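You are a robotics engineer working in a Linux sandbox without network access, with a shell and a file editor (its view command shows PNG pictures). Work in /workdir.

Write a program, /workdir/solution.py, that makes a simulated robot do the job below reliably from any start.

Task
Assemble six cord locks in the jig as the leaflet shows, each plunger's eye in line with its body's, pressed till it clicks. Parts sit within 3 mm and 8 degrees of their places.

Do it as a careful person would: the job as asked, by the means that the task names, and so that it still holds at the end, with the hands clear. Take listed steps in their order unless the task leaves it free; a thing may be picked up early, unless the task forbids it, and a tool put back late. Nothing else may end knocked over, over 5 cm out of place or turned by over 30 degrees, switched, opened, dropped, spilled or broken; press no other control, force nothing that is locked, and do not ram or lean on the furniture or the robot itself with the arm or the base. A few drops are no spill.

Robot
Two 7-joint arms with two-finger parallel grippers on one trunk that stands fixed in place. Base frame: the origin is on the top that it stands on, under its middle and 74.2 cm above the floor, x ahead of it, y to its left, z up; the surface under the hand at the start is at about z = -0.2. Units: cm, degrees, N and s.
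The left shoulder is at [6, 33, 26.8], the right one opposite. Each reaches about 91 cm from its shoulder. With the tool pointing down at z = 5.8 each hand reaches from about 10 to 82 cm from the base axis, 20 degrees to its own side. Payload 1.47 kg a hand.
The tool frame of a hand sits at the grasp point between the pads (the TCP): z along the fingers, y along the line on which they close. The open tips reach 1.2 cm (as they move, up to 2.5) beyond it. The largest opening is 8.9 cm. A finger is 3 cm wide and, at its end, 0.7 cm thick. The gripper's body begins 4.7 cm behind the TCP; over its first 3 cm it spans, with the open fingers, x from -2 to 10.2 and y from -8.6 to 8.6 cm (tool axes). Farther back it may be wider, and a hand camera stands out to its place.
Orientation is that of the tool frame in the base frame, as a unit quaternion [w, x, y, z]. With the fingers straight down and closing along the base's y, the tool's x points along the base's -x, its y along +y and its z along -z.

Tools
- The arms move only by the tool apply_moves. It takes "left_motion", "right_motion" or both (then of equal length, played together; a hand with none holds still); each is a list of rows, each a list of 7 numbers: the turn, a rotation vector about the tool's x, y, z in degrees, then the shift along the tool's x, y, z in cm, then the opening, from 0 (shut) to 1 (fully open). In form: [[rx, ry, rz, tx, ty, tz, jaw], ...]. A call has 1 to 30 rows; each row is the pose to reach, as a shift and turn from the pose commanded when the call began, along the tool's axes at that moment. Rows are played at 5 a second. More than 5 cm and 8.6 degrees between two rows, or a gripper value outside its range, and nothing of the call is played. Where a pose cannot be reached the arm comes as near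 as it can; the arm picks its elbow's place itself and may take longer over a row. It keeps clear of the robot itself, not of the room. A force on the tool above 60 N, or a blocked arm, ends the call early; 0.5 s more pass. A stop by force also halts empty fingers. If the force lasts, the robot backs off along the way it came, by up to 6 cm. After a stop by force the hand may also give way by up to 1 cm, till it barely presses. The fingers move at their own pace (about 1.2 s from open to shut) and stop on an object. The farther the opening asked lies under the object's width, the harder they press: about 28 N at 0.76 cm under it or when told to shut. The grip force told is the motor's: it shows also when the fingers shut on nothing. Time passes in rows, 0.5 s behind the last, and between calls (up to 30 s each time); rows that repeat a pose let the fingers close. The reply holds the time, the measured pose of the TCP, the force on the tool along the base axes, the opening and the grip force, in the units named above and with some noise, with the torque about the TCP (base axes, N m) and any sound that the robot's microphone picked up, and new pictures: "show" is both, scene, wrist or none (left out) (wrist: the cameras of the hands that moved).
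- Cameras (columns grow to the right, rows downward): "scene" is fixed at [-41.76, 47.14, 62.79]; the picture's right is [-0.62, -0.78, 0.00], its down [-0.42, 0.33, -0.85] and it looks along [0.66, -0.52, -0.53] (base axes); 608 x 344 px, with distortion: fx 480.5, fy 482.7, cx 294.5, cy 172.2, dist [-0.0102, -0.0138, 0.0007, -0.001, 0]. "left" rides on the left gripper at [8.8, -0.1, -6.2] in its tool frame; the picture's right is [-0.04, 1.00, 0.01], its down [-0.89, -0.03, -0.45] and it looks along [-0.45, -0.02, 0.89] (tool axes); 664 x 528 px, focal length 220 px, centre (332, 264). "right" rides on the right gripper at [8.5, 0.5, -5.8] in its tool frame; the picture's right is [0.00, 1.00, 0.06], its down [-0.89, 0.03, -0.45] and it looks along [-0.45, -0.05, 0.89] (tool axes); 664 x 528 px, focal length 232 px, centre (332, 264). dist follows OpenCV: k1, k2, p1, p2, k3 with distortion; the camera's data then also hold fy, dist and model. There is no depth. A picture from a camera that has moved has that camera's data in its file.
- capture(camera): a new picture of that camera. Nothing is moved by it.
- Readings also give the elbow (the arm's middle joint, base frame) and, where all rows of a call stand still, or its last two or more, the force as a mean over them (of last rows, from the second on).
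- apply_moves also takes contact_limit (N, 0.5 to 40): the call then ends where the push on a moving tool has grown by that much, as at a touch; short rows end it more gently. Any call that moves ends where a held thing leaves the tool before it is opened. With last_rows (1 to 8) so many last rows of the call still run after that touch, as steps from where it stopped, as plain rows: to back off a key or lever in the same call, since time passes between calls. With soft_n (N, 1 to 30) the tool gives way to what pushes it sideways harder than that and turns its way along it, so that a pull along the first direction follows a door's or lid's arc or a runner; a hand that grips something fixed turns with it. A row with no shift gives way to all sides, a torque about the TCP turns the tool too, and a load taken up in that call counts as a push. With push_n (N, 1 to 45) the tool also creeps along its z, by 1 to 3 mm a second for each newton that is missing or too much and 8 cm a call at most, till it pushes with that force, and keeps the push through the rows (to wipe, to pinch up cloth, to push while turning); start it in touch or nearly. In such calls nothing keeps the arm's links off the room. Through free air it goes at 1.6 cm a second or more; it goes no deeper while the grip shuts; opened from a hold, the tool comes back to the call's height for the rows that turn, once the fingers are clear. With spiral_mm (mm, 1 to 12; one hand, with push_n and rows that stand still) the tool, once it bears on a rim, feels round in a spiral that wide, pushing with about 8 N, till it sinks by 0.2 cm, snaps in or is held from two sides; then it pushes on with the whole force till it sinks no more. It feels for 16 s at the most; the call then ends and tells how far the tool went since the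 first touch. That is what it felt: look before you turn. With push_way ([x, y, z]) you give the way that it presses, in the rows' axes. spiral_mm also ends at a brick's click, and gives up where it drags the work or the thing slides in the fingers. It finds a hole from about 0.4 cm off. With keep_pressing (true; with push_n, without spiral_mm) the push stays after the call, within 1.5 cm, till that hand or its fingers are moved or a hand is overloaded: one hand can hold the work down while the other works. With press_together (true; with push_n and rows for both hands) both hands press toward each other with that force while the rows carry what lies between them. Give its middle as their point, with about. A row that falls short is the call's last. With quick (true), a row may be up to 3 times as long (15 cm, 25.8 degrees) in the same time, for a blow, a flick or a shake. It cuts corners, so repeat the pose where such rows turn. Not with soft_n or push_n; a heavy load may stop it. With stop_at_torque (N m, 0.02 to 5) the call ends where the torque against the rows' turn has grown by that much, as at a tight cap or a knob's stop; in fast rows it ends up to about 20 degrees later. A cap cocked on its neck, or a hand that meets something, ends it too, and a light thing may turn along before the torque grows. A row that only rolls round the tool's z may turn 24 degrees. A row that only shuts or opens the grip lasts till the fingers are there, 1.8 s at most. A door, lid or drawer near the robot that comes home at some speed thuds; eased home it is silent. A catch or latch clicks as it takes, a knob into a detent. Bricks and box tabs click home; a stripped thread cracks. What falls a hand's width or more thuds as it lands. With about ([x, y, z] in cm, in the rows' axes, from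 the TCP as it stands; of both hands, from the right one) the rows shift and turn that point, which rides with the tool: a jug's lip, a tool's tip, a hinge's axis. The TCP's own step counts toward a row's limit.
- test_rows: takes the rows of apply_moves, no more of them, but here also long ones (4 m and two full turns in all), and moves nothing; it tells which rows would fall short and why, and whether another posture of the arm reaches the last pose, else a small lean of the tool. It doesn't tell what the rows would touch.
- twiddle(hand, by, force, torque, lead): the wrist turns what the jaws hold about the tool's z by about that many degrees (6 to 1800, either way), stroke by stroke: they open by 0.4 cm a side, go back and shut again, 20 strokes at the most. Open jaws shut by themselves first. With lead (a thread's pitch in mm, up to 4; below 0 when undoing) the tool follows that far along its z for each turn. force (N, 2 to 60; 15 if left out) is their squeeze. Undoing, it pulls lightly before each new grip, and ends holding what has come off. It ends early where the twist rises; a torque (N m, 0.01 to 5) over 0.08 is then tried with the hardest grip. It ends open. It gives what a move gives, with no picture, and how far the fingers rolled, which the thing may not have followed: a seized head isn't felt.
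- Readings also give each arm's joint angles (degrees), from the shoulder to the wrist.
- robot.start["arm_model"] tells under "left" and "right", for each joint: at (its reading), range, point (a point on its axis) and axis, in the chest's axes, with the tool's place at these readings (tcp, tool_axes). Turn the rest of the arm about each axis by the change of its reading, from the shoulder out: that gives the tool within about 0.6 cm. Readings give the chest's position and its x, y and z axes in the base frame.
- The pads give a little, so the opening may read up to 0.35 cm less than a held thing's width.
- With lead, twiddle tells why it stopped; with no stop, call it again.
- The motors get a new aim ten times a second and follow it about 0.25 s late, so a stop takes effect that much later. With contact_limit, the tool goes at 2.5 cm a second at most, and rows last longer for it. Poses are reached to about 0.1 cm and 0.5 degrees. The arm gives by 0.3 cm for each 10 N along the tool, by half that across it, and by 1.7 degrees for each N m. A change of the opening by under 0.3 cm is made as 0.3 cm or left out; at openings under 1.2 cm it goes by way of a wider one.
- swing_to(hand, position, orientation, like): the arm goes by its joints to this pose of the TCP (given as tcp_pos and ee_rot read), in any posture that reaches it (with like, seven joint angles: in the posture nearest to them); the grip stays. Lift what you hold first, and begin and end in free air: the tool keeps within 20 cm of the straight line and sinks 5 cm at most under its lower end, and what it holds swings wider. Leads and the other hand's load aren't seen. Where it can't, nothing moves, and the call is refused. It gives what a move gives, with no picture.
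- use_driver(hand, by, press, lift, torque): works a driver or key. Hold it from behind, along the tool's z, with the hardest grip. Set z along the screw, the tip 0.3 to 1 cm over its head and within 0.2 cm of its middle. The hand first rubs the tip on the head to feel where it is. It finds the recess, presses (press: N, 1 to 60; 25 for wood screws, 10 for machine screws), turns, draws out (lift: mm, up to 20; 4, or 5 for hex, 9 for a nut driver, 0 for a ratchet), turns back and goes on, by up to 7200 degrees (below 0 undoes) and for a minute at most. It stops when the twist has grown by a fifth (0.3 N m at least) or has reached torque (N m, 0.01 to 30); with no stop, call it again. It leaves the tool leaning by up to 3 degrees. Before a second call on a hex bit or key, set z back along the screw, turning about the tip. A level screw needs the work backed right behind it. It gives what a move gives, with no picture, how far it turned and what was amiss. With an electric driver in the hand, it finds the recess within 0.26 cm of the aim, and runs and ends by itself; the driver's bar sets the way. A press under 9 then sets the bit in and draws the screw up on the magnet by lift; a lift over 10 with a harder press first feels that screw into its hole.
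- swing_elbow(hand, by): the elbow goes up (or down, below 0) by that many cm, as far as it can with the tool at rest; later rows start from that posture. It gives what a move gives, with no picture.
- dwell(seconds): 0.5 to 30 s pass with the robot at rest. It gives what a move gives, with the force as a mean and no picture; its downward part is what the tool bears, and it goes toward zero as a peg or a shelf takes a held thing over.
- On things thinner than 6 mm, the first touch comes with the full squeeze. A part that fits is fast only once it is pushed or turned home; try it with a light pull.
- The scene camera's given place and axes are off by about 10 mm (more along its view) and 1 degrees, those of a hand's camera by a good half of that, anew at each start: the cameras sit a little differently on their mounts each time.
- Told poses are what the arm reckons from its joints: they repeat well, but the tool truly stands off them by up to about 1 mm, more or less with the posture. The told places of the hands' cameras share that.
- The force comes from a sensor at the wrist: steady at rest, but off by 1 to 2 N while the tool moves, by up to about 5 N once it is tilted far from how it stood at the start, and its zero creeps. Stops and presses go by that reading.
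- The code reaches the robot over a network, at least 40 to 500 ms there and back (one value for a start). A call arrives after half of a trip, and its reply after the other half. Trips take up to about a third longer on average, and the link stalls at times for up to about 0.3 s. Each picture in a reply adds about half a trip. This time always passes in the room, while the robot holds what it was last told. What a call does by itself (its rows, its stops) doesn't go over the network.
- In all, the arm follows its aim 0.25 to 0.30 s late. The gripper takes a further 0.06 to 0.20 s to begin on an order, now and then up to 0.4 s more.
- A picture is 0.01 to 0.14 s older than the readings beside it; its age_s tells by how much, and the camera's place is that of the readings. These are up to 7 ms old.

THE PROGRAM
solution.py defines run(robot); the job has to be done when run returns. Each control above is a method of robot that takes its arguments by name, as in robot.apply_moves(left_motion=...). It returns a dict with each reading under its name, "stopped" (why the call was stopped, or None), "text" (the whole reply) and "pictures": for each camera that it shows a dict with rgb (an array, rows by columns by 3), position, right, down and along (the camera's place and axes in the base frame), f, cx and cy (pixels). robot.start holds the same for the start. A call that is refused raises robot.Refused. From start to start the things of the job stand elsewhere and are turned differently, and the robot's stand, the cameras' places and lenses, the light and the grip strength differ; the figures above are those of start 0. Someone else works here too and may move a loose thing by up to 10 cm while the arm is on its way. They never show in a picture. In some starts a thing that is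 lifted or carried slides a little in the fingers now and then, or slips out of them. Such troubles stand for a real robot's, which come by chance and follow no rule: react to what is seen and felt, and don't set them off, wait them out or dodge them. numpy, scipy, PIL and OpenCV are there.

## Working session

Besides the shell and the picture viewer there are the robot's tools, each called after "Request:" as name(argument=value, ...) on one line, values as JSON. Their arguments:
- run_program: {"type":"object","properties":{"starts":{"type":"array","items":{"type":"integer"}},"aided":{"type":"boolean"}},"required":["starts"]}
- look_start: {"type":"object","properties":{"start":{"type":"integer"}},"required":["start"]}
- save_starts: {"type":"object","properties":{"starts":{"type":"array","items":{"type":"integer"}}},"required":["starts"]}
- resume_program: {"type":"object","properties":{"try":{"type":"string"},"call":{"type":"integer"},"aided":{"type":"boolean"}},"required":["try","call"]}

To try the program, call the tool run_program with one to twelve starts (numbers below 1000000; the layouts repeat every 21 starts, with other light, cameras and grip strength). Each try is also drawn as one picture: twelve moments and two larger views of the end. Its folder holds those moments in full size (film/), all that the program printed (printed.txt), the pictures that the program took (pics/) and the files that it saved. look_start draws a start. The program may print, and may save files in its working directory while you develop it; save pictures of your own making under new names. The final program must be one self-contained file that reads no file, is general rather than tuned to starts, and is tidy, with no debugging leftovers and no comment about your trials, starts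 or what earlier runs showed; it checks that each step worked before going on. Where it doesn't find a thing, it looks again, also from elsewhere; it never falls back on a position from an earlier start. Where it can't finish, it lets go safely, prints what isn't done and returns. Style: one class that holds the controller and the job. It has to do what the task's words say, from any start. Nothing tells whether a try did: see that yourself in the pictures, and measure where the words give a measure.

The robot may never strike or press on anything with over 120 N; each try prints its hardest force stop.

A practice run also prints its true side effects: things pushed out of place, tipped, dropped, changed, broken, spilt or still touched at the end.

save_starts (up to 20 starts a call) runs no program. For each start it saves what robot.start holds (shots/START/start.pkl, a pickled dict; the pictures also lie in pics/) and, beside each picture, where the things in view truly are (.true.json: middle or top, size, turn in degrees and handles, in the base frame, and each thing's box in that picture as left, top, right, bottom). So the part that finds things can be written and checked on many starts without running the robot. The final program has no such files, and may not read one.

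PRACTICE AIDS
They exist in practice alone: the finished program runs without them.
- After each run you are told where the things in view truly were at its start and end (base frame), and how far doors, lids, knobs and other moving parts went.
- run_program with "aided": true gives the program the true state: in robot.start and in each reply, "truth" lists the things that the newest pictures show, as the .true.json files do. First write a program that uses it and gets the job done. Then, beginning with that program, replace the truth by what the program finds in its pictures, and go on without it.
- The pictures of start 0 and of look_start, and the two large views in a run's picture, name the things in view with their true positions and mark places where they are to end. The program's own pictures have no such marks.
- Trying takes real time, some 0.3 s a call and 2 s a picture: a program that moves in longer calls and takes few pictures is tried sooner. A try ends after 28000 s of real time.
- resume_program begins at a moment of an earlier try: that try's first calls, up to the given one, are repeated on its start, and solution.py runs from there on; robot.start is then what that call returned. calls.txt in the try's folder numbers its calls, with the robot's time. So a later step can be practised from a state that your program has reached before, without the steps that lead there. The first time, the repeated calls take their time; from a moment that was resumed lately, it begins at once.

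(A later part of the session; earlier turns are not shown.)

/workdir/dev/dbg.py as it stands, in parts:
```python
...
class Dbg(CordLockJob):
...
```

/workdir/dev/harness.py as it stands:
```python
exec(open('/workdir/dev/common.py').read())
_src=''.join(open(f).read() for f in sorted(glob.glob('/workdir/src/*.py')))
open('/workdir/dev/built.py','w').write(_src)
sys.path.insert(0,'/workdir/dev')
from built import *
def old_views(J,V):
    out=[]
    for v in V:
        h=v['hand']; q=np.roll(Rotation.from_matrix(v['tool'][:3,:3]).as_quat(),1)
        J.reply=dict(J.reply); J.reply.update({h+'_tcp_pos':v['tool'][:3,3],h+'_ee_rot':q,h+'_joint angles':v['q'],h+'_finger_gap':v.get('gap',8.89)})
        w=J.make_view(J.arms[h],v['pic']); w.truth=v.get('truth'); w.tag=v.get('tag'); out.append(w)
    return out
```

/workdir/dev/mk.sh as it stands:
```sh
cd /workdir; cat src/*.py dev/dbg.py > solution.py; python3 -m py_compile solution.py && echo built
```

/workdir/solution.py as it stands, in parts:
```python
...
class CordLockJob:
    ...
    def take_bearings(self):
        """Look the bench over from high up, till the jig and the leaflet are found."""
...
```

View /tmp/m55667.png

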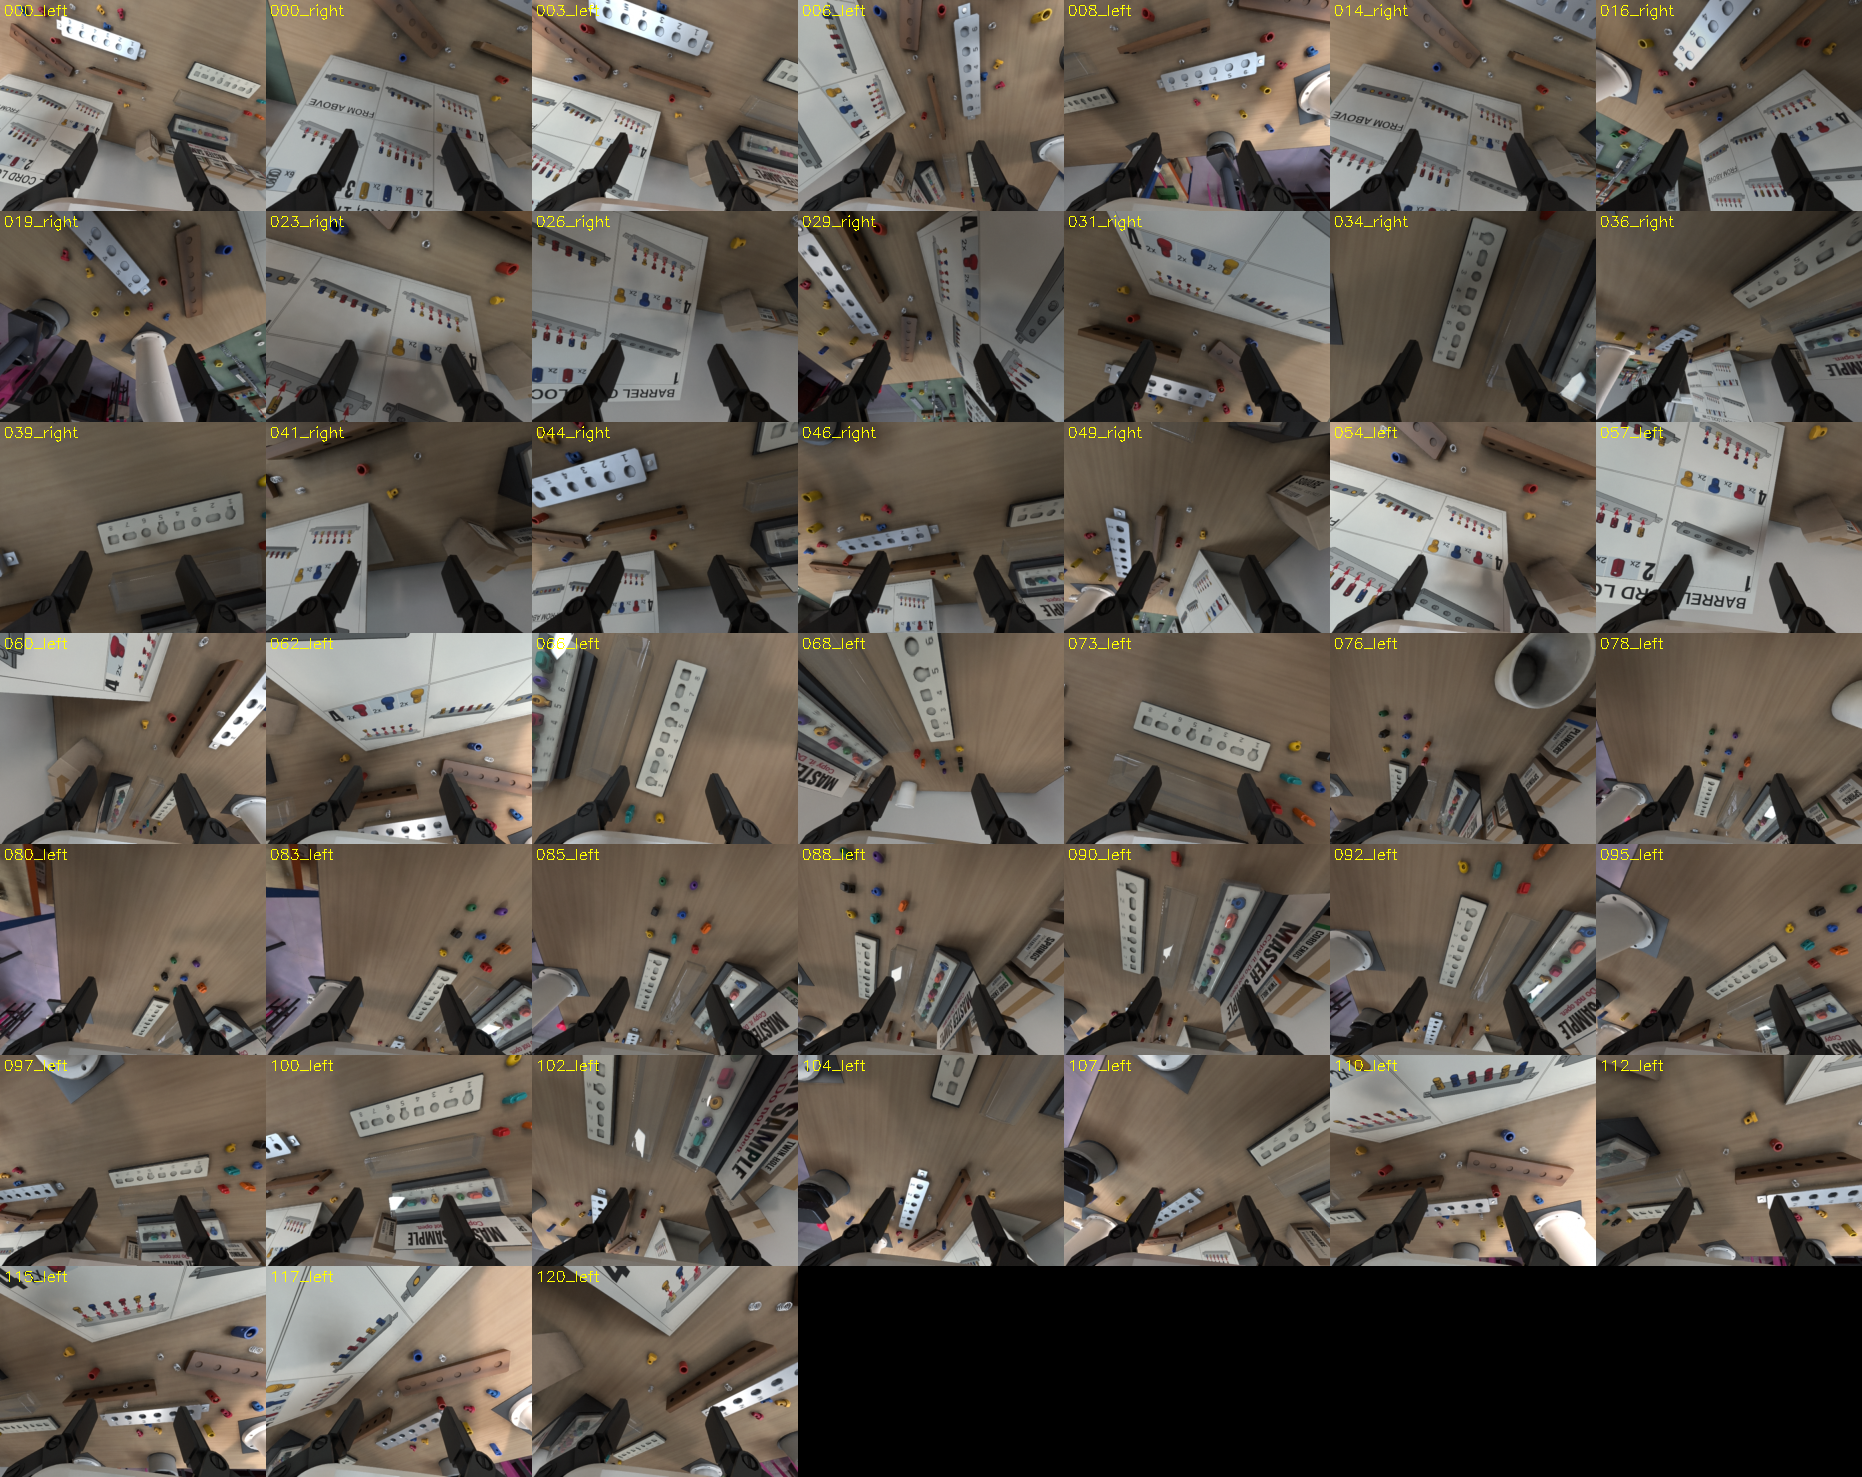

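```bash
cd /workdir && cat src/00_head.py src/05_util.py src/07_shapes.py src/08_things.py src/10_init.py src/40_camera.py src/45_fit.py
```

```text
"""Assemble six barrel cord locks in their jig, as the leaflet shows.

Units are cm, degrees and N. A pose is a 4 x 4 matrix in the base frame.
"""
import heapq
import itertools
from types import SimpleNamespace as Record

import cv2
import numpy as np
from scipy import ndimage
from scipy.spatial.transform import Rotation

X, Y, Z = np.eye(3)
HANDS = ("left", "right")
POINTING_DOWN = np.diag([-1.0, 1.0, -1.0])

# How far the tool may stand off its aim, since the arm moves in small steps.
LEAST_STEP = np.array([0.07] * 3 + [0.4] * 3)

# How high the hand waits over a grip, and up to what cost a planned grip counts as easy.
HOVER, EASY = 3.5, 6.0

# The force that counts as a touch, and the forces with which a plunger is pressed in turn.
TOUCH, PRESSES = 5.5, (8, 16, 24, 31, 37, 42, 45, 45, 49, 53)

# Where a part is tried in turn when it meets a rim: shifts across and along the line on which
# the fingers close, and a turn about the vertical.
AIMS = [(0, 0, 0), (0.13, 0, 0), (-0.13, 0, 0), (0, 0.13, 0), (0, -0.13, 0), (0.27, 0, 0), (-0.27, 0, 0),
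        (0, 0, 7), (0, 0, -7)]

# The gripper: its widest gap, and how far the tips reach past the TCP at a gap.
WIDEST = 8.89
TIP_REACH = ([0.0, 1.0, 1.7, 3.0, 5.0, 7.0, 8.89], [2.45, 2.5, 2.52, 2.5, 2.28, 1.85, 1.2])

# Balls that cover the right arm, of which the left one is the mirror image: link, middle (from the
# shoulder, joints at zero), radius.
ARM_BALLS = np.array([
    [0, 0, 0, -25, 5], [0, 0, 0, -18, 5], [0, 0, 0, -12, 5], [0, 0, 0, -6, 5.3],
    [1, 0, 0, 0, 5.5], [2, 0, 7, 0, 5.2], [2, 0, 8, 6, 4], [2, 0, 5, 12, 5], [2, 0, 0, 16, 5],
    [3, 0, 0, 22, 5], [3, 5.3, 0, 29.3, 5.2], [4, 5.3, -6, 29.3, 5], [4, 1, -7, 36, 4],
    [4, -2.5, -3, 41, 4.7], [4, -2.5, 0, 45, 4.5], [5, -2.5, 0, 50, 4.2], [5, -2.5, -3.5, 54, 4],
    [5, -2.5, -7, 58, 3.3], [5, -2.5, -6, 63.5, 4.2], [6, -2.5, 0, 63.5, 4],
    [6, -10.1, 0, 61.5, 4], [6, -9.5, 0, 66, 4.3]])

# Balls that cover the gripper's body: middle in the tool frame, radius.
PALM_BALLS = np.array([
    [0, 0, -17.5, 4.2], [0, 1.8, -13, 3.8], [0, -1.8, -13, 3.8], [0, 2.4, -9.5, 3.2],
    [0, -2.4, -9.5, 3.2], [0, 3, -6.8, 2.5], [0, -3, -6.8, 2.5], [0, 0, -6.8, 2.5],
    [-4.3, 0, -9.7, 2.2], [-4.3, 0, -11.3, 2.2], [5.5, 0, -11, 1.3]])


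def unit(v):
    v = np.asarray(v, float)
    return v / np.maximum(np.linalg.norm(v, axis=-1, keepdims=True), 1e-12)


def turn(axis, degrees):
    """The rotation matrix about an axis; a stack of them for an array of angles."""
    return Rotation.from_rotvec(np.radians(degrees)[..., None] * unit(axis)).as_matrix()


def turn_vector(matrix):
    return Rotation.from_matrix(matrix).as_rotvec(degrees=True)


def angle_about(axis, a, b):
    """The angle that takes a to b about an axis."""
    a, b = (v - axis * np.sum(v * axis, -1, keepdims=True) for v in (a, b))
    return np.degrees(np.arctan2(np.sum(np.cross(a, b) * axis, -1), np.sum(a * b, -1)))


def wrap(degrees, period=360.0):
    return (degrees + period / 2) % period - period / 2


def tilt(pose):
    """The angle between a frame's z and the vertical."""
    return np.degrees(np.arccos(np.clip(pose[..., 2, 2], -1, 1)))


def pose_of(position=(0, 0, 0), rotation=np.eye(3)):
    shape = np.broadcast_shapes(np.shape(position)[:-1], np.shape(rotation)[:-2])
    pose = np.zeros(shape + (4, 4))
    pose[..., :3, :3], pose[..., :3, 3], pose[..., 3, 3] = rotation, position, 1
    return pose


def small_pose(six):
    """The pose for a shift and a rotation vector."""
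    return pose_of(six[:3], Rotation.from_rotvec(six[3:], degrees=True).as_matrix())


def raised(pose, by):
    return pose_of(Z * by) @ pose


def spun(pose, degrees):
    """The pose turned about its own z."""
    return pose @ pose_of(rotation=turn(Z, degrees))


def placed(pose, points):
    """Points of a frame (or a stack of frames) in its parent's coordinates."""
    return points @ np.swapaxes(pose[..., :3, :3], -1, -2) + pose[..., None, :3, 3]


def box(pose, half, rounding=0.0):
    return Record(pose=pose, half=np.array(half, float), rounding=rounding)


def box_distance(points, solid):
    """Signed distance from a box whose upright edges are rounded."""
    d = np.abs((points - solid.pose[:3, 3]) @ solid.pose[:3, :3]) - solid.half
    a, b = d[..., 0] + solid.rounding, d[..., 1] + solid.rounding
    flat = np.hypot(np.maximum(a, 0), np.maximum(b, 0)) + np.minimum(np.maximum(a, b), 0)
    a, b = flat - solid.rounding, d[..., 2]
    return np.hypot(np.maximum(a, 0), np.maximum(b, 0)) + np.minimum(np.maximum(a, b), 0)


def clearance(points, radii, solids):
    """The least gap between balls (last but one axis) and any of the boxes."""
    gaps = [(box_distance(points, solid) - radii).min(-1) for solid in solids]
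    return np.min(gaps, axis=0) if gaps else np.full(points.shape[:-2], 99.0)


def ring(radius, flat=np.inf, count=28):
    """The outline of a circle, which may have two flats."""
    angles = (np.arange(count) + 0.5) * 2 * np.pi / count
    return np.c_[radius * np.cos(angles), np.clip(radius * np.sin(angles), -flat, flat)]


def polygon(corners, step):
    """The outline through the corners and their opposites, as points at most a step apart."""
    half = np.concatenate([np.linspace(p, q, int(np.linalg.norm(q - p) / step) + 1, endpoint=False)
                           for p, q in zip(corners, [*corners[1:], -corners[0]])])
    return np.r_[half, -half]


def plate(length, width, cut):
    """The outline of a rectangle with its corners cut."""
    a, b = length / 2, width / 2
    return polygon(np.array([(a, cut - b), (a, b - cut), (a - cut, b), (cut - a, b)]), 0.4)


def barrel(radius, flat):
    """The outline of a faceted barrel with two flats."""
    angles = np.arcsin(flat / radius) * np.linspace(-1, 1, 7)
    return polygon(radius * np.c_[np.cos(angles), np.sin(angles)], 0.16)


def level(outline, height):
    return np.c_[outline, np.full(len(outline), height)]


def eyes(radius, flat, size, height):
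    """The two mouths of a hole that crosses a barrel along y."""
    x, z = ring(size, count=20).T
    y = np.minimum(np.sqrt(radius ** 2 - x ** 2), flat)
    return [np.c_[x, side * y, z + height] for side in (1, -1)]


def make_shape(prisms, holes=()):
    """A thing made of convex prisms (outline, foot, top), with the rims of its holes."""
    shape = Record(hulls=[], faces=[], holes=list(holes))
    loops = list(holes)
    for outline, foot, top in prisms:
        sides = unit(np.roll(outline, -1, 0) - outline) @ [[0, -1], [1, 0]]
        shape.faces.append((np.r_[level(sides, 0), [Z, -Z]],
                            np.r_[np.sum(sides * outline, 1), top, -foot]))
        loops += [level(outline, foot), level(outline, top)]
        shape.hulls.append(np.concatenate(loops[-2:]))
    shape.points = np.concatenate([(loop + np.roll(loop, 1, 0)) / 2 for loop in loops])
    shape.tangents = np.concatenate([loop - np.roll(loop, 1, 0) for loop in loops])
    shape.half = np.ptp(shape.points, axis=0) / 2
    shape.middle = shape.points.min(0) + shape.half
    return shape


def visible_edges(shape, eye):
    """Points and tangents of the edges and flanks that are seen from a place in the shape's frame."""
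    points, tangents = [shape.points], [shape.tangents]
    for hull in shape.hulls:
        foot, top = np.split(hull, 2)
        bearing = angle_about(Z, -eye, foot - eye)
        if np.ptp(bearing) < 170:
            count = int((top[0, 2] - foot[0, 2]) / 0.14)
            for i in (bearing.argmin(), bearing.argmax()):
                points.append(np.linspace(foot[i], top[i], count + 2)[1:-1])
                tangents.append(np.tile(0.14 * Z, (count, 1)))
    points, tangents = np.concatenate(points), np.concatenate(tangents)
    seen = np.ones(len(points), bool)
    for normals, offsets in shape.faces:
        rates = (eye - points) @ normals.T + 1e-9
        shares = (offsets - 0.02 - points @ normals.T) / rates
        seen &= np.where(rates < 0, shares, 0).max(1).clip(0) > np.where(rates > 0, shares, 1).min(1)
    return points[seen], tangents[seen]


# The things at their nominal size. A part's frame has z up its axis from the end that goes in
# first, and y through its eye. The jig's frame lies on its top, x along the nests from 1 to 6.
PITCH, JIG_HEIGHT, NEST_DEPTH = 3.8, 1.5, 0.9
NESTS = np.outer((np.arange(6) - 2.5) * PITCH, X)
JIG = make_shape([(plate(23.9, 4.91, 0.36) - [0, 0.4], -JIG_HEIGHT, 0)],
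                 [level(ring(0.995, 0.9, 24), 0) + nest for nest in NESTS])
RACK = (20.7, 4.4, 1.43)
KINDS = ("body", "spring", "plunger")
SHAPES = {
    "body": make_shape([(barrel(0.845, 0.745), 0, 2.57)],
                       [level(ring(0.57), 2.57), *eyes(0.845, 0.745, 0.29, 1.86)]),
    "spring": make_shape([(ring(0.49), 0, 1.3)]),
    "plunger": make_shape([(ring(0.515), 0.03, 1.48), (barrel(0.845, 0.745), 1.48, 1.93)],
                          eyes(0.515, 0.515, 0.27, 0.69))}

# The part of the bench that belongs to the job, in the jig's frame: its middle and half its size.
BENCH_MIDDLE, BENCH_HALF = np.array([(4, 0, 0), (41.5, 29.5, 99)])

# Holes that stand out from the wall on both sides: middle, the way it faces, step to the wall.
MARKS = {"body": np.array([[(0, 0, 2.57), Z, 0.7 * X]]
                          + [[(0, side * 0.72, 1.86), side * Y, 0.47 * Z] for side in (1, -1)]
                          + [[(0, side * 0.66, 1.86), -side * Y, 0.42 * X] for side in (1, -1)]),
         "plunger": np.array([[(0, side * 0.47, 0.69), side * Y, 0.45 * Z] for side in (1, -1)])}

# The angles between its axis and the vertical at which each kind of part can rest.
TILTS = {"body": (0, 90), "spring": (0, 90), "plunger": (0, 81, 180)}

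# Further such angles, for a part that is caught askew in the mouth of a nest.
COCKED = {"body": (20, 40, 60), "spring": (), "plunger": (25, 50, 110, 135, 160)}

# Where each kind can be held across its axis: height, radius, and half the width over the flats.
# The first place of each leaves the part free to go into the jig.
HOLDS = {"body": [(2.05, 0.85, 0.75), (1.3, 0.85, 0.75), (0.55, 0.85, 0.75)],
         "spring": [(1.1, 0.49, 0.49), (0.65, 0.49, 0.49)],
         "plunger": [(1.74, 0.85, 0.75), (0.5, 0.52, 0.52)]}

# Heights above a nest's floor: of the rim that a part has to pass, and at which it may be let go.
RIMS = {"body": 0.9, "spring": 2.6, "plunger": 2.6}
SEATS = {"body": (0,), "spring": (2.05, 2.25), "plunger": (1.63,)}

# How far past that height each kind is aimed; a plunger must not click before it is in line.
PAST = {"body": 0.1, "spring": 0.0, "plunger": -0.2}

# The force up to which each kind is pushed on its way in.
PUSHES = {"body": 2 * TOUCH, "spring": TOUCH, "plunger": TOUCH}

# Mixes of log red, green and blue in which each colour stands out from the wood.
TINTS = {"red": (1, -1, 0), "yellow": (0, 1, -1), "blue": (-1, 0, 1), "steel": (-0.5, -0.5, 1)}
HUES = {"red": 355, "yellow": 45, "blue": 220}


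def colour_name(rgb):
    hue = cv2.cvtColor(np.float32([[rgb]]), cv2.COLOR_RGB2HSV)[0, 0, 0]
    return min(HUES, key=lambda name: abs(wrap(hue - HUES[name])))


class CordLockJob:
    """The controller of both arms, their eyes, and the job itself."""

    def __init__(self, robot):
        self.robot = robot
        self.reply = robot.start
        self.arms = {hand: self.describe_arm(hand) for hand in HANDS}
        self.table = 0.0
        self.scale = 1.0
        self.jig = None
        self.leaflet = None
        self.racks = []
        self.fences = []
        self.parts = []
        self.nests = []
        self.setbacks = []
        self.clicks = 0
        self.last_seen = None
        self.tried = []
        self.vain_searches = 0
        self.extent = np.zeros(3)
        self.views = []
        self.matches = np.zeros((0, 6))
        self.trunk = [box(pose_of([0, 0, 2]), [5.55, 5.55, 6], 5.55),
                      box(pose_of([-1.3, 0, 9.2]), [10, 2.8, 1.4]),
                      box(pose_of([-11, 0, 47], turn(Y, -18)), [2.2, 2.2, 39], 2.2)]
        self.feet = [box(pose_of(arm.points[0] * [1, 1, 0] + middle), half, rounding)
                     for arm in self.arms.values()
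                     for middle, half, rounding in (([-0.55, 0, -2], [8.6, 6.55, 2], 0),
                                                    ([0, 0, 0], [6.3, 6.3, 2], 6.3),
                                                    ([0, 0, 16], [5, 5, 16], 5))]

    # --------------------------------------------------------------- cameras

    @staticmethod
    def told_camera(picture):
        axes = np.transpose([picture["right"], picture["down"], picture["along"]])
        return pose_of(picture["position"], Rotation.from_matrix(axes).as_matrix())

    def make_view(self, arm, picture):
        view = Record(arm=arm, rgb=np.ascontiguousarray(picture["rgb"], np.uint8), f=picture["f"],
                      centre=np.array([picture["cx"], picture["cy"]]) - 0.5,
                      told=self.told_camera(picture), tool=self.told_pose(arm),
                      joints=self.joints(arm), gap=self.reply[arm.hand + "_finger_gap"], marks=None)
        self.locate_view(view)
        return view

    def locate_view(self, view):
        """Work out where a picture was truly taken, and what the hand hides of it."""
        arm = view.arm
        view.pose = self.sag(arm, view.joints, arm.errors) @ view.told @ small_pose(arm.errors[:6])
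        tool = view.pose @ np.linalg.inv(arm.mount)
        inner, tip = view.gap / 2, self.tip_reach(view.gap)
        outlines = [[(2.4, y, z) for y in (-5.3, 5.3) for z in (-4.6, -7.5)]]
        for side in (1, -1):
            outlines += [[(1.6, side * (inner + y), tip - z) for y, z in corners] for corners in (
                ((-0.1, -0.1), (0.8, -0.1), (1.4, 4), (-0.1, 4)),
                ((-0.1, 4), (2, 3.8), (5.3, 7), (0, 7.5), (-1.5, 6)))]
        view.free = np.ones(view.rgb.shape[:2], np.uint8)
        for outline in outlines:
            corners = placed(tool, np.r_[outline, np.multiply(outline, [-1, 1, 1])])
            cv2.fillConvexPoly(view.free, cv2.convexHull(np.int32(self.project(view, corners))), 0)

    def look(self, arm):
        """A picture from a hand that has come to rest."""
        self.play(arm, [arm.aim], show="wrist")
        return self.make_view(arm, self.reply["pictures"][arm.hand])

    @staticmethod
    def project(view, points):
        local = (points - view.pose[:3, 3]) @ view.pose[:3, :3]
        return view.centre + view.f * local[..., :2] / np.maximum(local[..., 2:], 0.05)

    @staticmethod
    def pick_pixels(image, pixels):
        """The image's values at a grid of pixel places; zero outside it."""
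        return cv2.remap(image, np.float32(np.clip(pixels, -9, 9999)), None, cv2.INTER_LINEAR)

    @staticmethod
    def grid(plane, across, down, step):
        """Points of a frame's x-y plane, as rows (y) by columns (x)."""
        x, y = np.meshgrid(np.arange(*across, step), np.arange(*down, step))
        return plane[:3, 3] + x[..., None] * plane[:3, 0] + y[..., None] * plane[:3, 1]

    def in_sight(self, view, points, solids=()):
        """Which points of a grid the picture shows, with none of the boxes in front of them."""
        seen = self.pick_pixels(view.free * np.uint8(255), self.project(view, points)) == 255
        return seen & ~self.screened(view, points, solids)

    @staticmethod
    def screened(view, points, solids):
        hidden = np.zeros(points.shape[:-1], bool)
        for solid in solids:
            eye = (view.pose[:3, 3] - solid.pose[:3, 3]) @ solid.pose[:3, :3]
            rays = (points - view.pose[:3, 3]) @ solid.pose[:3, :3] + 1e-9
            enter, leave = 0.0, 1.0
            for i in range(3):
                a, b = (solid.half[i] - eye[i]) / rays[..., i], (-solid.half[i] - eye[i]) / rays[..., i]
                enter, leave = np.maximum(enter, np.minimum(a, b)), np.minimum(leave, np.maximum(a, b))
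            hidden |= enter < leave
        return hidden

    def match_new_views(self):
        """Pair up the landmarks of each new picture with those of the earlier ones."""
        finder, matcher = cv2.SIFT_create(1200, 3, 0.015, 10, 1.6, True), cv2.BFMatcher()
        for j, view in enumerate(self.views):
            if view.marks is not None:
                continue
            marks, view.looks = finder.detectAndCompute(
                cv2.cvtColor(view.rgb, cv2.COLOR_RGB2GRAY), cv2.erode(view.free, np.ones((9, 9))))
            view.marks = (np.reshape([mark.pt for mark in marks], (-1, 2)) - view.centre) / view.f
            for i, earlier in enumerate(self.views[:j]):
                if min(len(earlier.marks), len(view.marks)) < 10:
                    continue
                pairs = np.reshape([[i, j, *earlier.marks[a.queryIdx], *view.marks[a.trainIdx]]
                                    for a, b in matcher.knnMatch(earlier.looks, view.looks, k=2)
                                    if a.distance < 0.75 * b.distance], (-1, 6))
                moved = np.linalg.norm(pairs[:, 2:4] - pairs[:, 4:], axis=1) > 0.02
                self.matches = np.r_[self.matches, pairs[moved]]

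    @staticmethod
    def cross_rays(cameras, matches):
        """For matched landmarks: how far the rays miss (pixels), where they meet, if that is sound."""
        first, second = (cameras[matches[:, k].astype(int)] for k in (0, 1))
        a, b = (np.einsum("nij,nj->ni", camera[:, :3, :2], marks) + camera[:, :3, 2]
                for camera, marks in ((first, matches[:, 2:4]), (second, matches[:, 4:])))
        base, normal = second[:, :3, 3] - first[:, :3, 3], np.cross(a, b)
        slopes = [np.einsum("nji,nj->ni", camera[:, :3, :2], np.cross(base, ray))
                  for camera, ray in ((first, b), (second, a))]
        miss = 240 * np.sum(normal * base, 1) / (np.linalg.norm(np.hstack(slopes), axis=1) + 1e-9)
        depths = np.array([np.sum(np.cross(base, ray) * normal, 1) for ray in (b, a)])
        depths /= np.sum(normal ** 2, 1) + 1e-12
        sound = np.all((depths > 6) & (depths < 90), 0) & (np.sum(unit(a) * unit(b), 1) < 0.99)
        return miss, first[:, :3, 3] + a * depths[0][:, None], sound

    def calibrate(self):
        """Find the errors of the camera mounts and joint readings; return the landmarks' places."""
        self.match_new_views()
        arms = list(self.arms.values())
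        told = np.array([view.told for view in self.views])
        joints = np.array([view.joints for view in self.views])
        owned = [np.array([view.arm is arm for view in self.views]) for arm in arms]
        spread = np.tile([1.0] * 3 + [0.7] * 3 + [0.015] * 6, 2)

        def cameras(errors):
            poses = told.copy()
            for arm, mine, own in zip(arms, owned, errors.reshape(2, 12)):
                poses[mine] = self.sag(arm, joints[mine], own) @ told[mine] @ small_pose(own[:6])
            return poses

        errors = np.concatenate([arm.errors for arm in arms])
        miss, _, sound = self.cross_rays(cameras(errors), self.matches)
        matches = self.matches[sound & (np.abs(miss) < 30)]
        for tolerance in np.geomspace(8, 0.1, 20).clip(0.35):
            miss = self.cross_rays(cameras(errors), matches)[0]
            weight = 1 / np.sqrt(tolerance ** 2 + miss ** 2)
            slopes = np.transpose([(self.cross_rays(cameras(errors + step), matches)[0] - miss) * 1e4
                                   for step in 1e-4 * np.eye(24)])
            errors = errors - np.linalg.lstsq(np.r_[slopes * weight[:, None], np.diag(1 / spread)],
                                              np.r_[miss * weight, errors / spread], rcond=None)[0]
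        for arm, own in zip(arms, errors.reshape(2, 12)):
            mounts = np.array([np.linalg.inv(v.tool) @ v.told for v in self.views if v.arm is arm])
            mean = Rotation.from_matrix(mounts[:, :3, :3]).mean().as_matrix()
            arm.errors, arm.mount = own, pose_of(mounts[:, :3, 3].mean(0), mean) @ small_pose(own[:6])
        for view in self.views:
            self.locate_view(view)
        miss, points, sound = self.cross_rays(cameras(errors), matches)
        return points[sound & (np.abs(miss) < 1)]

    # ------------------------------------------------- fitting shapes to edges

    def find_edges(self, view, shape, pose, scale, reach, solids=()):
        """Where the picture has the shape's edges: their points, pixels, normals and contrast."""
        points, tangents = visible_edges(shape, (view.pose[:3, 3] - pose[:3, 3]) @ pose[:3, :3] / scale)
        world = placed(pose, points * scale)
        pixels = self.project(view, world)
        along = self.project(view, placed(pose, (points + tangents) * scale)) - pixels
        normals = unit(along) @ [[0, 1], [-1, 0]]
        steps = np.arange(-reach - 2, reach + 2.1, 0.5)
        places = pixels[:, None] + steps[:, None] * normals[:, None]
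        profile = np.mean([self.pick_pixels(view.rgb, places + share * along[:, None])
                           for share in (-0.33, 0, 0.33)], axis=0)
        slope = ndimage.gaussian_filter1d(profile, 1.3, axis=1, order=1, mode="nearest")
        slope = np.linalg.norm(slope - 0.5 * slope.mean(2, keepdims=True), axis=2)
        peaks = (slope == ndimage.maximum_filter1d(slope, 3)) & (np.abs(steps) <= reach)
        best = np.argmax(peaks * slope / (1 + (steps / reach) ** 2), 1).clip(1)
        before, at, after = (slope[np.arange(len(best)), best + k] for k in (-1, 0, 1))
        shift = steps[best] + 0.25 * (after - before) / np.maximum(2 * at - before - after, 1e-6)
        contrast = peaks.any(1) * at ** 2 / (at ** 2 + 1.5 ** 2)
        seen = (self.pick_pixels(view.free, places[:, [1, -2]]).all(1)
                & (np.linalg.norm(along, axis=1) > 0.5) & ~self.screened(view, world, solids))
        return Record(points=points[seen], normals=normals[seen], contrast=contrast[seen],
                      pixels=(pixels + np.clip(shift, -reach, reach)[:, None] * normals)[seen])

    def fit(self, shape, pose, scale, views, spread, reaches=(4, 3, 2, 2), solids=()):
        """Move a shape onto its edges in the pictures; return pose, scale and how well it fits.

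        The spread tells how far it may shift and turn along the base axes, and change its size.
        """
        if not views:
            return pose, scale, 0.0
        spread = np.array(spread, float)
        free, change = np.flatnonzero(spread), np.zeros(7)
        middle = placed(pose, shape.points * scale).mean(0)

        def moved(by):
            return pose_of(middle) @ small_pose(by[:6]) @ pose_of(-middle) @ pose, scale + by[6]

        def misses(by):
            trial, size = moved(by)
            return np.concatenate([
                np.sum((self.project(view, placed(trial, e.points * size)) - e.pixels) * e.normals, 1)
                for view, e in zip(views, edges)])

        for reach in reaches:
            edges = [self.find_edges(view, shape, *moved(change), reach, solids) for view in views]
            contrast = np.concatenate([e.contrast for e in edges])
            if not contrast.any():
                return pose, scale, 0.0
            miss = misses(change)
            slopes = np.transpose([(misses(change + step) - miss) * 1e4 for step in 1e-4 * np.eye(7)[free]])
            for tolerance in (reach / 2, reach / 4, reach / 4):
                weight = np.sqrt(contrast / (tolerance ** 2 + miss ** 2))
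                step = np.linalg.lstsq(np.r_[slopes * weight[:, None], np.diag(1 / spread[free])],
                                       np.r_[miss * weight, change[free] / spread[free]], rcond=None)[0]
                change[free] -= step
                miss = miss - slopes @ step
        return *moved(change), np.sum(contrast * np.exp(-(miss / 0.8) ** 2)) / (len(miss) + 10)
```

```bash
cd /workdir && cat dev/meas.py dev/dbg.py; cat runs/052_start55667/pics/003_left.json; echo; cat runs/052_start55667/pics/000_left.json; echo; ls runs/*/J.pkl | wc -l; ls runs | tail -130 | tr '\n' ' '; ls shots | tr '\n' ' '
```

```text
exec(open('/workdir/dev/harness.py').read())
def overlay(J,v,shape,pose,scale,half=30,zoom=6,gain=1.3,edges=False):
    c=J.project(v,placed(pose,shape.points*scale).mean(0))
    x,y=np.meshgrid(*[np.arange(-half,half,1/zoom)]*2)
    im=np.clip(cv2.remap(v.rgb,np.float32(x+c[0]),np.float32(y+c[1]),cv2.INTER_CUBIC)*gain,0,255).astype('u1')
    p,_=visible_edges(shape,(v.pose[:3,3]-pose[:3,3])@pose[:3,:3]/scale)
    for q in (J.project(v,placed(pose,p*scale))-c+half)*zoom: cv2.circle(im,tuple(np.int32(np.round(np.clip(q,-1e4,1e4)))),1,(0,255,0),-1)
    return im
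def free_fit(J,maker,params,poses,viewsets,scale=1.,iters=(3,2,2,1.5,1.5),spread=(1,1,0,0,0,10,0),name=''):
    """alternate pose fits and shape-parameter fits"""
    params=np.array(params,float)
    for reach in iters:
        sh=maker(*params)
        poses=[J.fit(sh,p,scale,vs,spread,(reach,))[0] for p,vs in zip(poses,viewsets)]
        A=[];b=[];w=[]
        shs=[maker(*(params+d)) for d in 1e-3*np.eye(len(params))]
        for p,vs in zip(poses,viewsets):
            for v in vs:
                e=J.find_edges(v,sh,p,scale,reach)
                if not len(e.points): continue
                eye=(v.pose[:3,3]-p[:3,3])@p[:3,:3]/scale
                f=lambda P: np.sum((J.project(v,placed(p,P*scale))-e.pixels)*e.normals,1)
                m=f(e.points); cols=[]
                for s2 in shs:
                    P2,_=visible_edges(s2,eye); d=np.linalg.norm(e.points[:,None]-P2,axis=2); k=d.argmin(1)
                    cols.append(np.where(d.min(1)<0.01,(f(P2[k])-m)*1e3,0))
                A.append(np.transpose(cols)); b.append(m); w.append(e.contrast)
        A=np.concatenate(A);b=np.concatenate(b);w=np.concatenate(w)
        for _ in range(4):
            ww=np.sqrt(w/(0.25+b**2)); st=np.linalg.lstsq(np.r_[A*ww[:,None],np.eye(len(params))*5],np.r_[b*ww,0*params],rcond=None)[0]; params-=st; b=b-A@st
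    print(name,params,'med',np.median(np.abs(b)))
    return params,poses


import pickle, traceback, time
np.set_printoptions(precision=2, suppress=True, linewidth=200, legacy='1.25')
NAMES = {'body': 'cord lock body', 'spring': 'small spring', 'plunger': 'loose plunger'}
class Dbg(CordLockJob):
    kept = []
    def look(s, a):
        v = super().look(a); v.truth = s.reply.get('truth'); v.true_tool = s.tool_pose(a); return v
    def arrived(s, a, way):
        ok = super().arrived(a, way); goal = way[-1]
        if not ok and not s.reply['stopped']:
            off = np.linalg.inv(goal) @ s.told_pose(a)
            print(f'#{s.calls[0]} short', a.hand, goal[:3, 3].round(), off[:3, 3].round(1), turn_vector(off[:3, :3]).round(), s.joints(a).round(), 'gaps', np.ravel(s.gaps(a, s.joints(a)[None])).round(1))
        return ok
    def note(s, tag, part, views=None, **k):
        if tag == 'mishap':
            print(f'#{s.calls[0]} at', '>'.join(f.name for f in traceback.extract_tb(part.__traceback__)[1:]))
            return
        views = [] if views is None else views if isinstance(views, list) else [views]
        txt = ''; u = None
        if 'plan' in k:
            p = k.pop('plan'); g = p.grip
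            txt = f"{p.arm.hand} cost {p.cost:.1f} lean {180 - tilt(g.pose):.0f}/{180 - tilt(p.pose):.0f} camz {g.pose[2,0]:.1f} open {g.opening - g.width:.1f} load {np.linalg.inv(g.hold)[:3,3]} goal {p.goal[:3,3]}"
        if views and views[-1].truth:
            T = [t for t in views[-1].truth if t['name'] == NAMES[part.kind]]
            if T:
                u = min(T, key=lambda t: np.linalg.norm(t['centre'] - s.middle(part)))
                tl = tilt(part.pose)
                yaw = angle_about(Z, X, part.pose[:3, 0]) if tl < 45 else angle_about(Z, -Y, part.pose[:3, 2])
                txt += f"err {s.middle(part) - u['centre']} tilt {tl:.0f}/{u['tilt']} dyaw {wrap(yaw - u['yaw'], 180):.1f} jigyaw {wrap(u['yaw'] - angle_about(Z, X, s.jig.pose[:3, 0]), 180):.1f}"
        print(f"#{s.calls[0]} {s.reply['time_s']:.0f}s {tag} {part.colour} {part.kind} {np.round(s.middle(part), 1)} {txt}", ' '.join(f'{a}={np.round(np.float64(b), 2) if not isinstance(b, (str, bool, type(None))) else b}' for a, b in k.items()))
        for v in views:
            w = Record(**v.__dict__); w.free = None; w.arm = v.arm.hand
            s.kept.append(Record(tag=tag, call=s.calls[0], view=w, kind=part.kind, colour=part.colour, pose=part.pose.copy(), truth=u, info=k,
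                                 parts=[Record(kind=p.kind, colour=p.colour, pose=p.pose.copy(), nest=None) for p in s.parts if p is not part]))
def run(robot):
    import builtins
    calls, swings, out = [0], [], open('log.txt', 'w')
    globals()['print'] = lambda *a: builtins.print(*a, file=out, flush=True)
    for name in ('apply_moves', 'swing_to'):
        def wrapped(f=getattr(robot, name), name=name, **k):
            if name == 'swing_to':
                a = J.arms[k['hand']]; swings.append(Record(call=calls[0], hand=k['hand'], start=J.joints(a), other=J.joints(J.other(a)), k=k, gap=a.gap, why=None, end=None))
            try: r = f(**k)
            except robot.Refused as e:
                if name == 'swing_to': swings[-1].why = str(e)
                raise
            calls[0] += 1
            if name == 'swing_to': swings[-1].end = r[k['hand'] + '_joint angles']
            if (r.get('stopped') and 'contact_limit' not in k) or (r.get('heard') and 'push_n' not in k): print(f'#{calls[0]} !! {name}', r.get('stopped'), r.get('heard'))
            return r
        setattr(robot, name, wrapped)
    J = Dbg(robot); J.calls = calls; t0 = time.process_time()
    try: J.assemble()
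    except Exception: print(traceback.format_exc()); builtins.print(traceback.format_exc()[-600:])
    finally:
        builtins.print('cpu', round(time.process_time() - t0), 'clicked', sum(n.clicked for n in J.nests), 'refused', sum(bool(s.why) for s in swings), '/', len(swings), 'mishaps', open('log.txt').read().count('Mishap'))
        for v in J.views: v.free = v.looks = None
        J.robot = Record(start=robot.start); pickle.dump((J.__dict__, J.kept, swings), open('J.pkl', 'wb'))
{"position": [30.98, -0.83, 27.94], "right": [-0.0406, 0.9952, -0.0892], "down": [0.8855, 0.0772, 0.4583], "along": [0.4629, -0.0603, -0.8843], "f": 251.9, "cx": 332.0, "cy": 264.0, "age_s": 0.114}
{"position": [29.3, 7.04, 37.25], "right": [-0.0408, 0.9952, -0.0892], "down": [0.8853, 0.0775, 0.4584], "along": [0.4632, -0.0603, -0.8843], "f": 251.9, "cx": 332.0, "cy": 264.0, "age_s": 0.116}
89
022_start17 022_start18 022_start19 022_start20 023_start0 024_start0 025_start12 025_start16 025_start20 025_start3 025_start5 025_start9 026_start5 027_start12 027_start16 027_start3 027_start8 028_start16 029_start16 030_start16 031_start16 032_start12 032_start13 032_start16 032_start20 032_start3 032_start7 033_start16 034_start12 034_start21 034_start22 034_start23 034_start25 034_start26 034_start37 034_start41 035_start23 036_start23 037_start23 038_start23 039_start27 039_start29 039_start30 039_start31 039_start32 039_start35 039_start36 039_start38 039_start39 039_start40 040_start30 041_start1050 041_start10516 041_start11567 041_start12620 041_start2101 041_start3153 041_start4205 041_start5257 041_start6309 041_start7362 041_start8413 041_start9465 042_start7362 043_start3153 043_start43 043_start47 043_start50 043_start57 043_start7362 044_start43 044_start45 044_start48 044_start50 044_start55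 044_start62 045_start14702 045_start15754 045_start16806 045_start17858 045_start18910 045_start19961 045_start21014 045_start22068 045_start23119 045_start24153 045_start25212 045_start26263 046_start15754 046_start17858 046_start25212 047_start15754 047_start25212 048_start30030 048_start31081 048_start32134 048_start33185 048_start34237 048_start35289 048_start36342 048_start37395 048_start38446 048_start39497 048_start40550 048_start41583 049_start42632 049_start43686 049_start44738 049_start45790 049_start46841 049_start47893 049_start48944 049_start49998 049_start51049 050_start48944 051_start15754 051_start25212 051_start30030 051_start48944 052_start52514 052_start53562 052_start54604 052_start55667 052_start56700 052_start57751 052_start58802 052_start59853 052_start60905 052_start61956 052_start63007 0 1 10 11 12 13 14 15 16 17 18 19 2 20 21 22 3 4 5 6 7 8 9 
```

```bash
cd /workdir && cat dev/harness.py && grep -n "def sag" -A16 src/20_kin.py && grep -n "def describe_arm" -A32 src/20_kin.py && sh dev/mk.sh && cat >> solution.py <<'E'

def _only_bearings(s):
    s.take_bearings(); print(s.jig.pose, s.scale)
Dbg.assemble = _only_bearings
E
```

```text
exec(open('/workdir/dev/common.py').read())
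_src=''.join(open(f).read() for f in sorted(glob.glob('/workdir/src/*.py')))
open('/workdir/dev/built.py','w').write(_src)
sys.path.insert(0,'/workdir/dev')
from built import *
def old_views(J,V):
    out=[]
    for v in V:
        h=v['hand']; q=np.roll(Rotation.from_matrix(v['tool'][:3,:3]).as_quat(),1)
        J.reply=dict(J.reply); J.reply.update({h+'_tcp_pos':v['tool'][:3,3],h+'_ee_rot':q,h+'_joint angles':v['q'],h+'_finger_gap':v.get('gap',8.89)})
        w=J.make_view(J.arms[h],v['pic']); w.truth=v.get('truth'); w.tag=v.get('tag'); out.append(w)
    return out
44:    def sag(self, arm, joints, errors):
45-        """What takes a told pose to the true one, given the errors of the joint readings."""
46-        return (self.forward(arm, joints + np.r_[errors[6:], 0])
47-                @ np.linalg.inv(self.forward(arm, joints)))
48-
49-    def tool_pose(self, arm):
50-        return self.sag(arm, self.joints(arm), arm.errors) @ self.told_pose(arm)
51-
52-    def follow(self, arm, joints, pose):
53-        """The joints that reach a nearby pose with the least change; None if there are none."""
54-        for _ in range(30):
55-            links = self.links(arm, joints)[1:]
56-            tool = links[-1] @ arm.tool
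57-            error = np.r_[(pose[:3, 3] - tool[:3, 3]) / 30,
58-                          np.radians(turn_vector(pose[:3, :3] @ tool[:3, :3].T))]
59-            if np.abs(error).max() < 1e-3:
60-                return joints
4:    def describe_arm(self, hand):
5-        """The arm's geometry with all joints at zero, and its present state."""
6-        start = self.robot.start
7-        model, chest = start["arm_model"][hand], np.array(start["chest position"])
8-        tool = pose_of(chest + model["tcp"],
9-                       Rotation.from_matrix(np.transpose(model["tool_axes"])).as_matrix())
10-        arm = Record(hand=hand, limits=np.array(model["range"]), axes=unit(model["axis"]),
11-                     points=chest + model["point"], gap=start[hand + "_finger_gap"], load=None)
12-        arm.limits[5, 0] = 2  # the wrist is never bent through its straight position
13-        links = self.links(arm, -np.array(model["at"]))[1:]
14-        arm.axes = np.round(np.einsum("nij,nj->ni", links[:, :3, :3], arm.axes))
15-        arm.points = placed(links, arm.points[:, None])[:, 0]
16-        arm.tool = links[-1] @ tool
17-        arm.aim = self.told_pose(arm)
18-        arm.mount = np.linalg.inv(arm.aim) @ self.told_camera(start["pictures"][hand])
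19-        arm.errors, arm.strains = np.zeros(12), {}
20-        return arm
21-
22-    def other(self, arm):
23-        return self.arms["left" if arm.hand == "right" else "right"]
24-
25-    def joints(self, arm):
26-        return np.array(self.reply[arm.hand + "_joint angles"])
27-
28-    def told_pose(self, arm):
29-        quaternion = np.roll(self.reply[arm.hand + "_ee_rot"], -1)
30-        return pose_of(self.reply[arm.hand + "_tcp_pos"], Rotation.from_quat(quaternion).as_matrix())
31-
32-    @staticmethod
33-    def links(arm, joints):
34-        """How far the foot and each link have moved from where they are at zero."""
35-        frames = [np.broadcast_to(np.eye(4), joints.shape[:-1] + (4, 4))]
36-        for i in range(7):
built
```

Request:
run_program(starts=[55667], aided=true)

```text
start 55667: the program ran to its end; ended at 29 s after 15 calls; force stops 0; side effects: none; picture: runs/053_start55667/film.png
truly, at the start (base frame, cm): cord lock body middle [14.8, -18.8, 1.2], turned -139.0 degrees; small spring middle [45.6, 8.5, 0.5], turned 101.0 degrees; cord lock body middle [38.2, -28.0, 1.2], turned 121.0 degrees; small spring middle [36.3, -17.1, 0.5], turned 80.0 degrees; cord lock body middle [42.9, -0.8, 1.2], turned 127.0 degrees; small spring middle [39.9, -14.9, 0.5], turned 39.0 degrees; cord lock body middle [26.6, -21.7, 1.2], turned 121.0 degrees; small spring middle [18.0, -14.3, 0.5], turned -93.0 degrees; cord lock body middle [9.7, -11.3, 1.2], turned -125.0 degrees; small spring middle [31.5, -2.1, 0.5], turned -101.0 degrees; cord lock body middle [0.8, -17.2, 1.2], turned 54.0 degrees; small spring middle [33.7, -30.1, 0.5], turned -28.0 degrees; loose plunger middle [49.1, 1.7, 0.6], turned 2.0 degrees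; loose plunger middle [19.2, -30.1, 0.6], turned -77.0 degrees; loose plunger middle [19.3, -0.1, 0.6], turned -78.0 degrees; loose plunger middle [19.3, -23.8, 0.6], turned -62.0 degrees
truly, at the end (base frame, cm): cord lock body middle [14.8, -18.8, 1.2], turned -139.0 degrees; small spring middle [45.6, 8.5, 0.5], turned 101.0 degrees; cord lock body middle [38.2, -28.0, 1.2], turned 121.0 degrees; small spring middle [36.3, -17.1, 0.5], turned 80.0 degrees; cord lock body middle [42.9, -0.8, 1.2], turned 127.0 degrees; cord lock body middle [26.6, -21.7, 1.2], turned 121.0 degrees; small spring middle [18.0, -14.3, 0.5], turned -93.0 degrees; cord lock body middle [9.7, -11.3, 1.2], turned -125.0 degrees; small spring middle [31.5, -2.1, 0.5], turned -101.0 degrees; cord lock body middle [0.8, -17.2, 1.2], turned 54.0 degrees; small spring middle [33.7, -30.1, 0.5], turned -28.0 degrees; loose plunger middle [19.2, -30.1, 0.6], turned -77.0 degrees; loose plunger middle [19.3, -0.1, 0.6], turned -78.0 degrees; loose plunger middle [19.3, -23.8, 0.6], turned -62.0 degrees; loose plunger middle [18.7, -5.9, 0.6], turned -46.0 degrees; loose plunger middle [22.3, -4.3, 0.6], turned -11.0 degrees
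cpu 9 clicked 0 refused 0 / 3 mishaps 0
```

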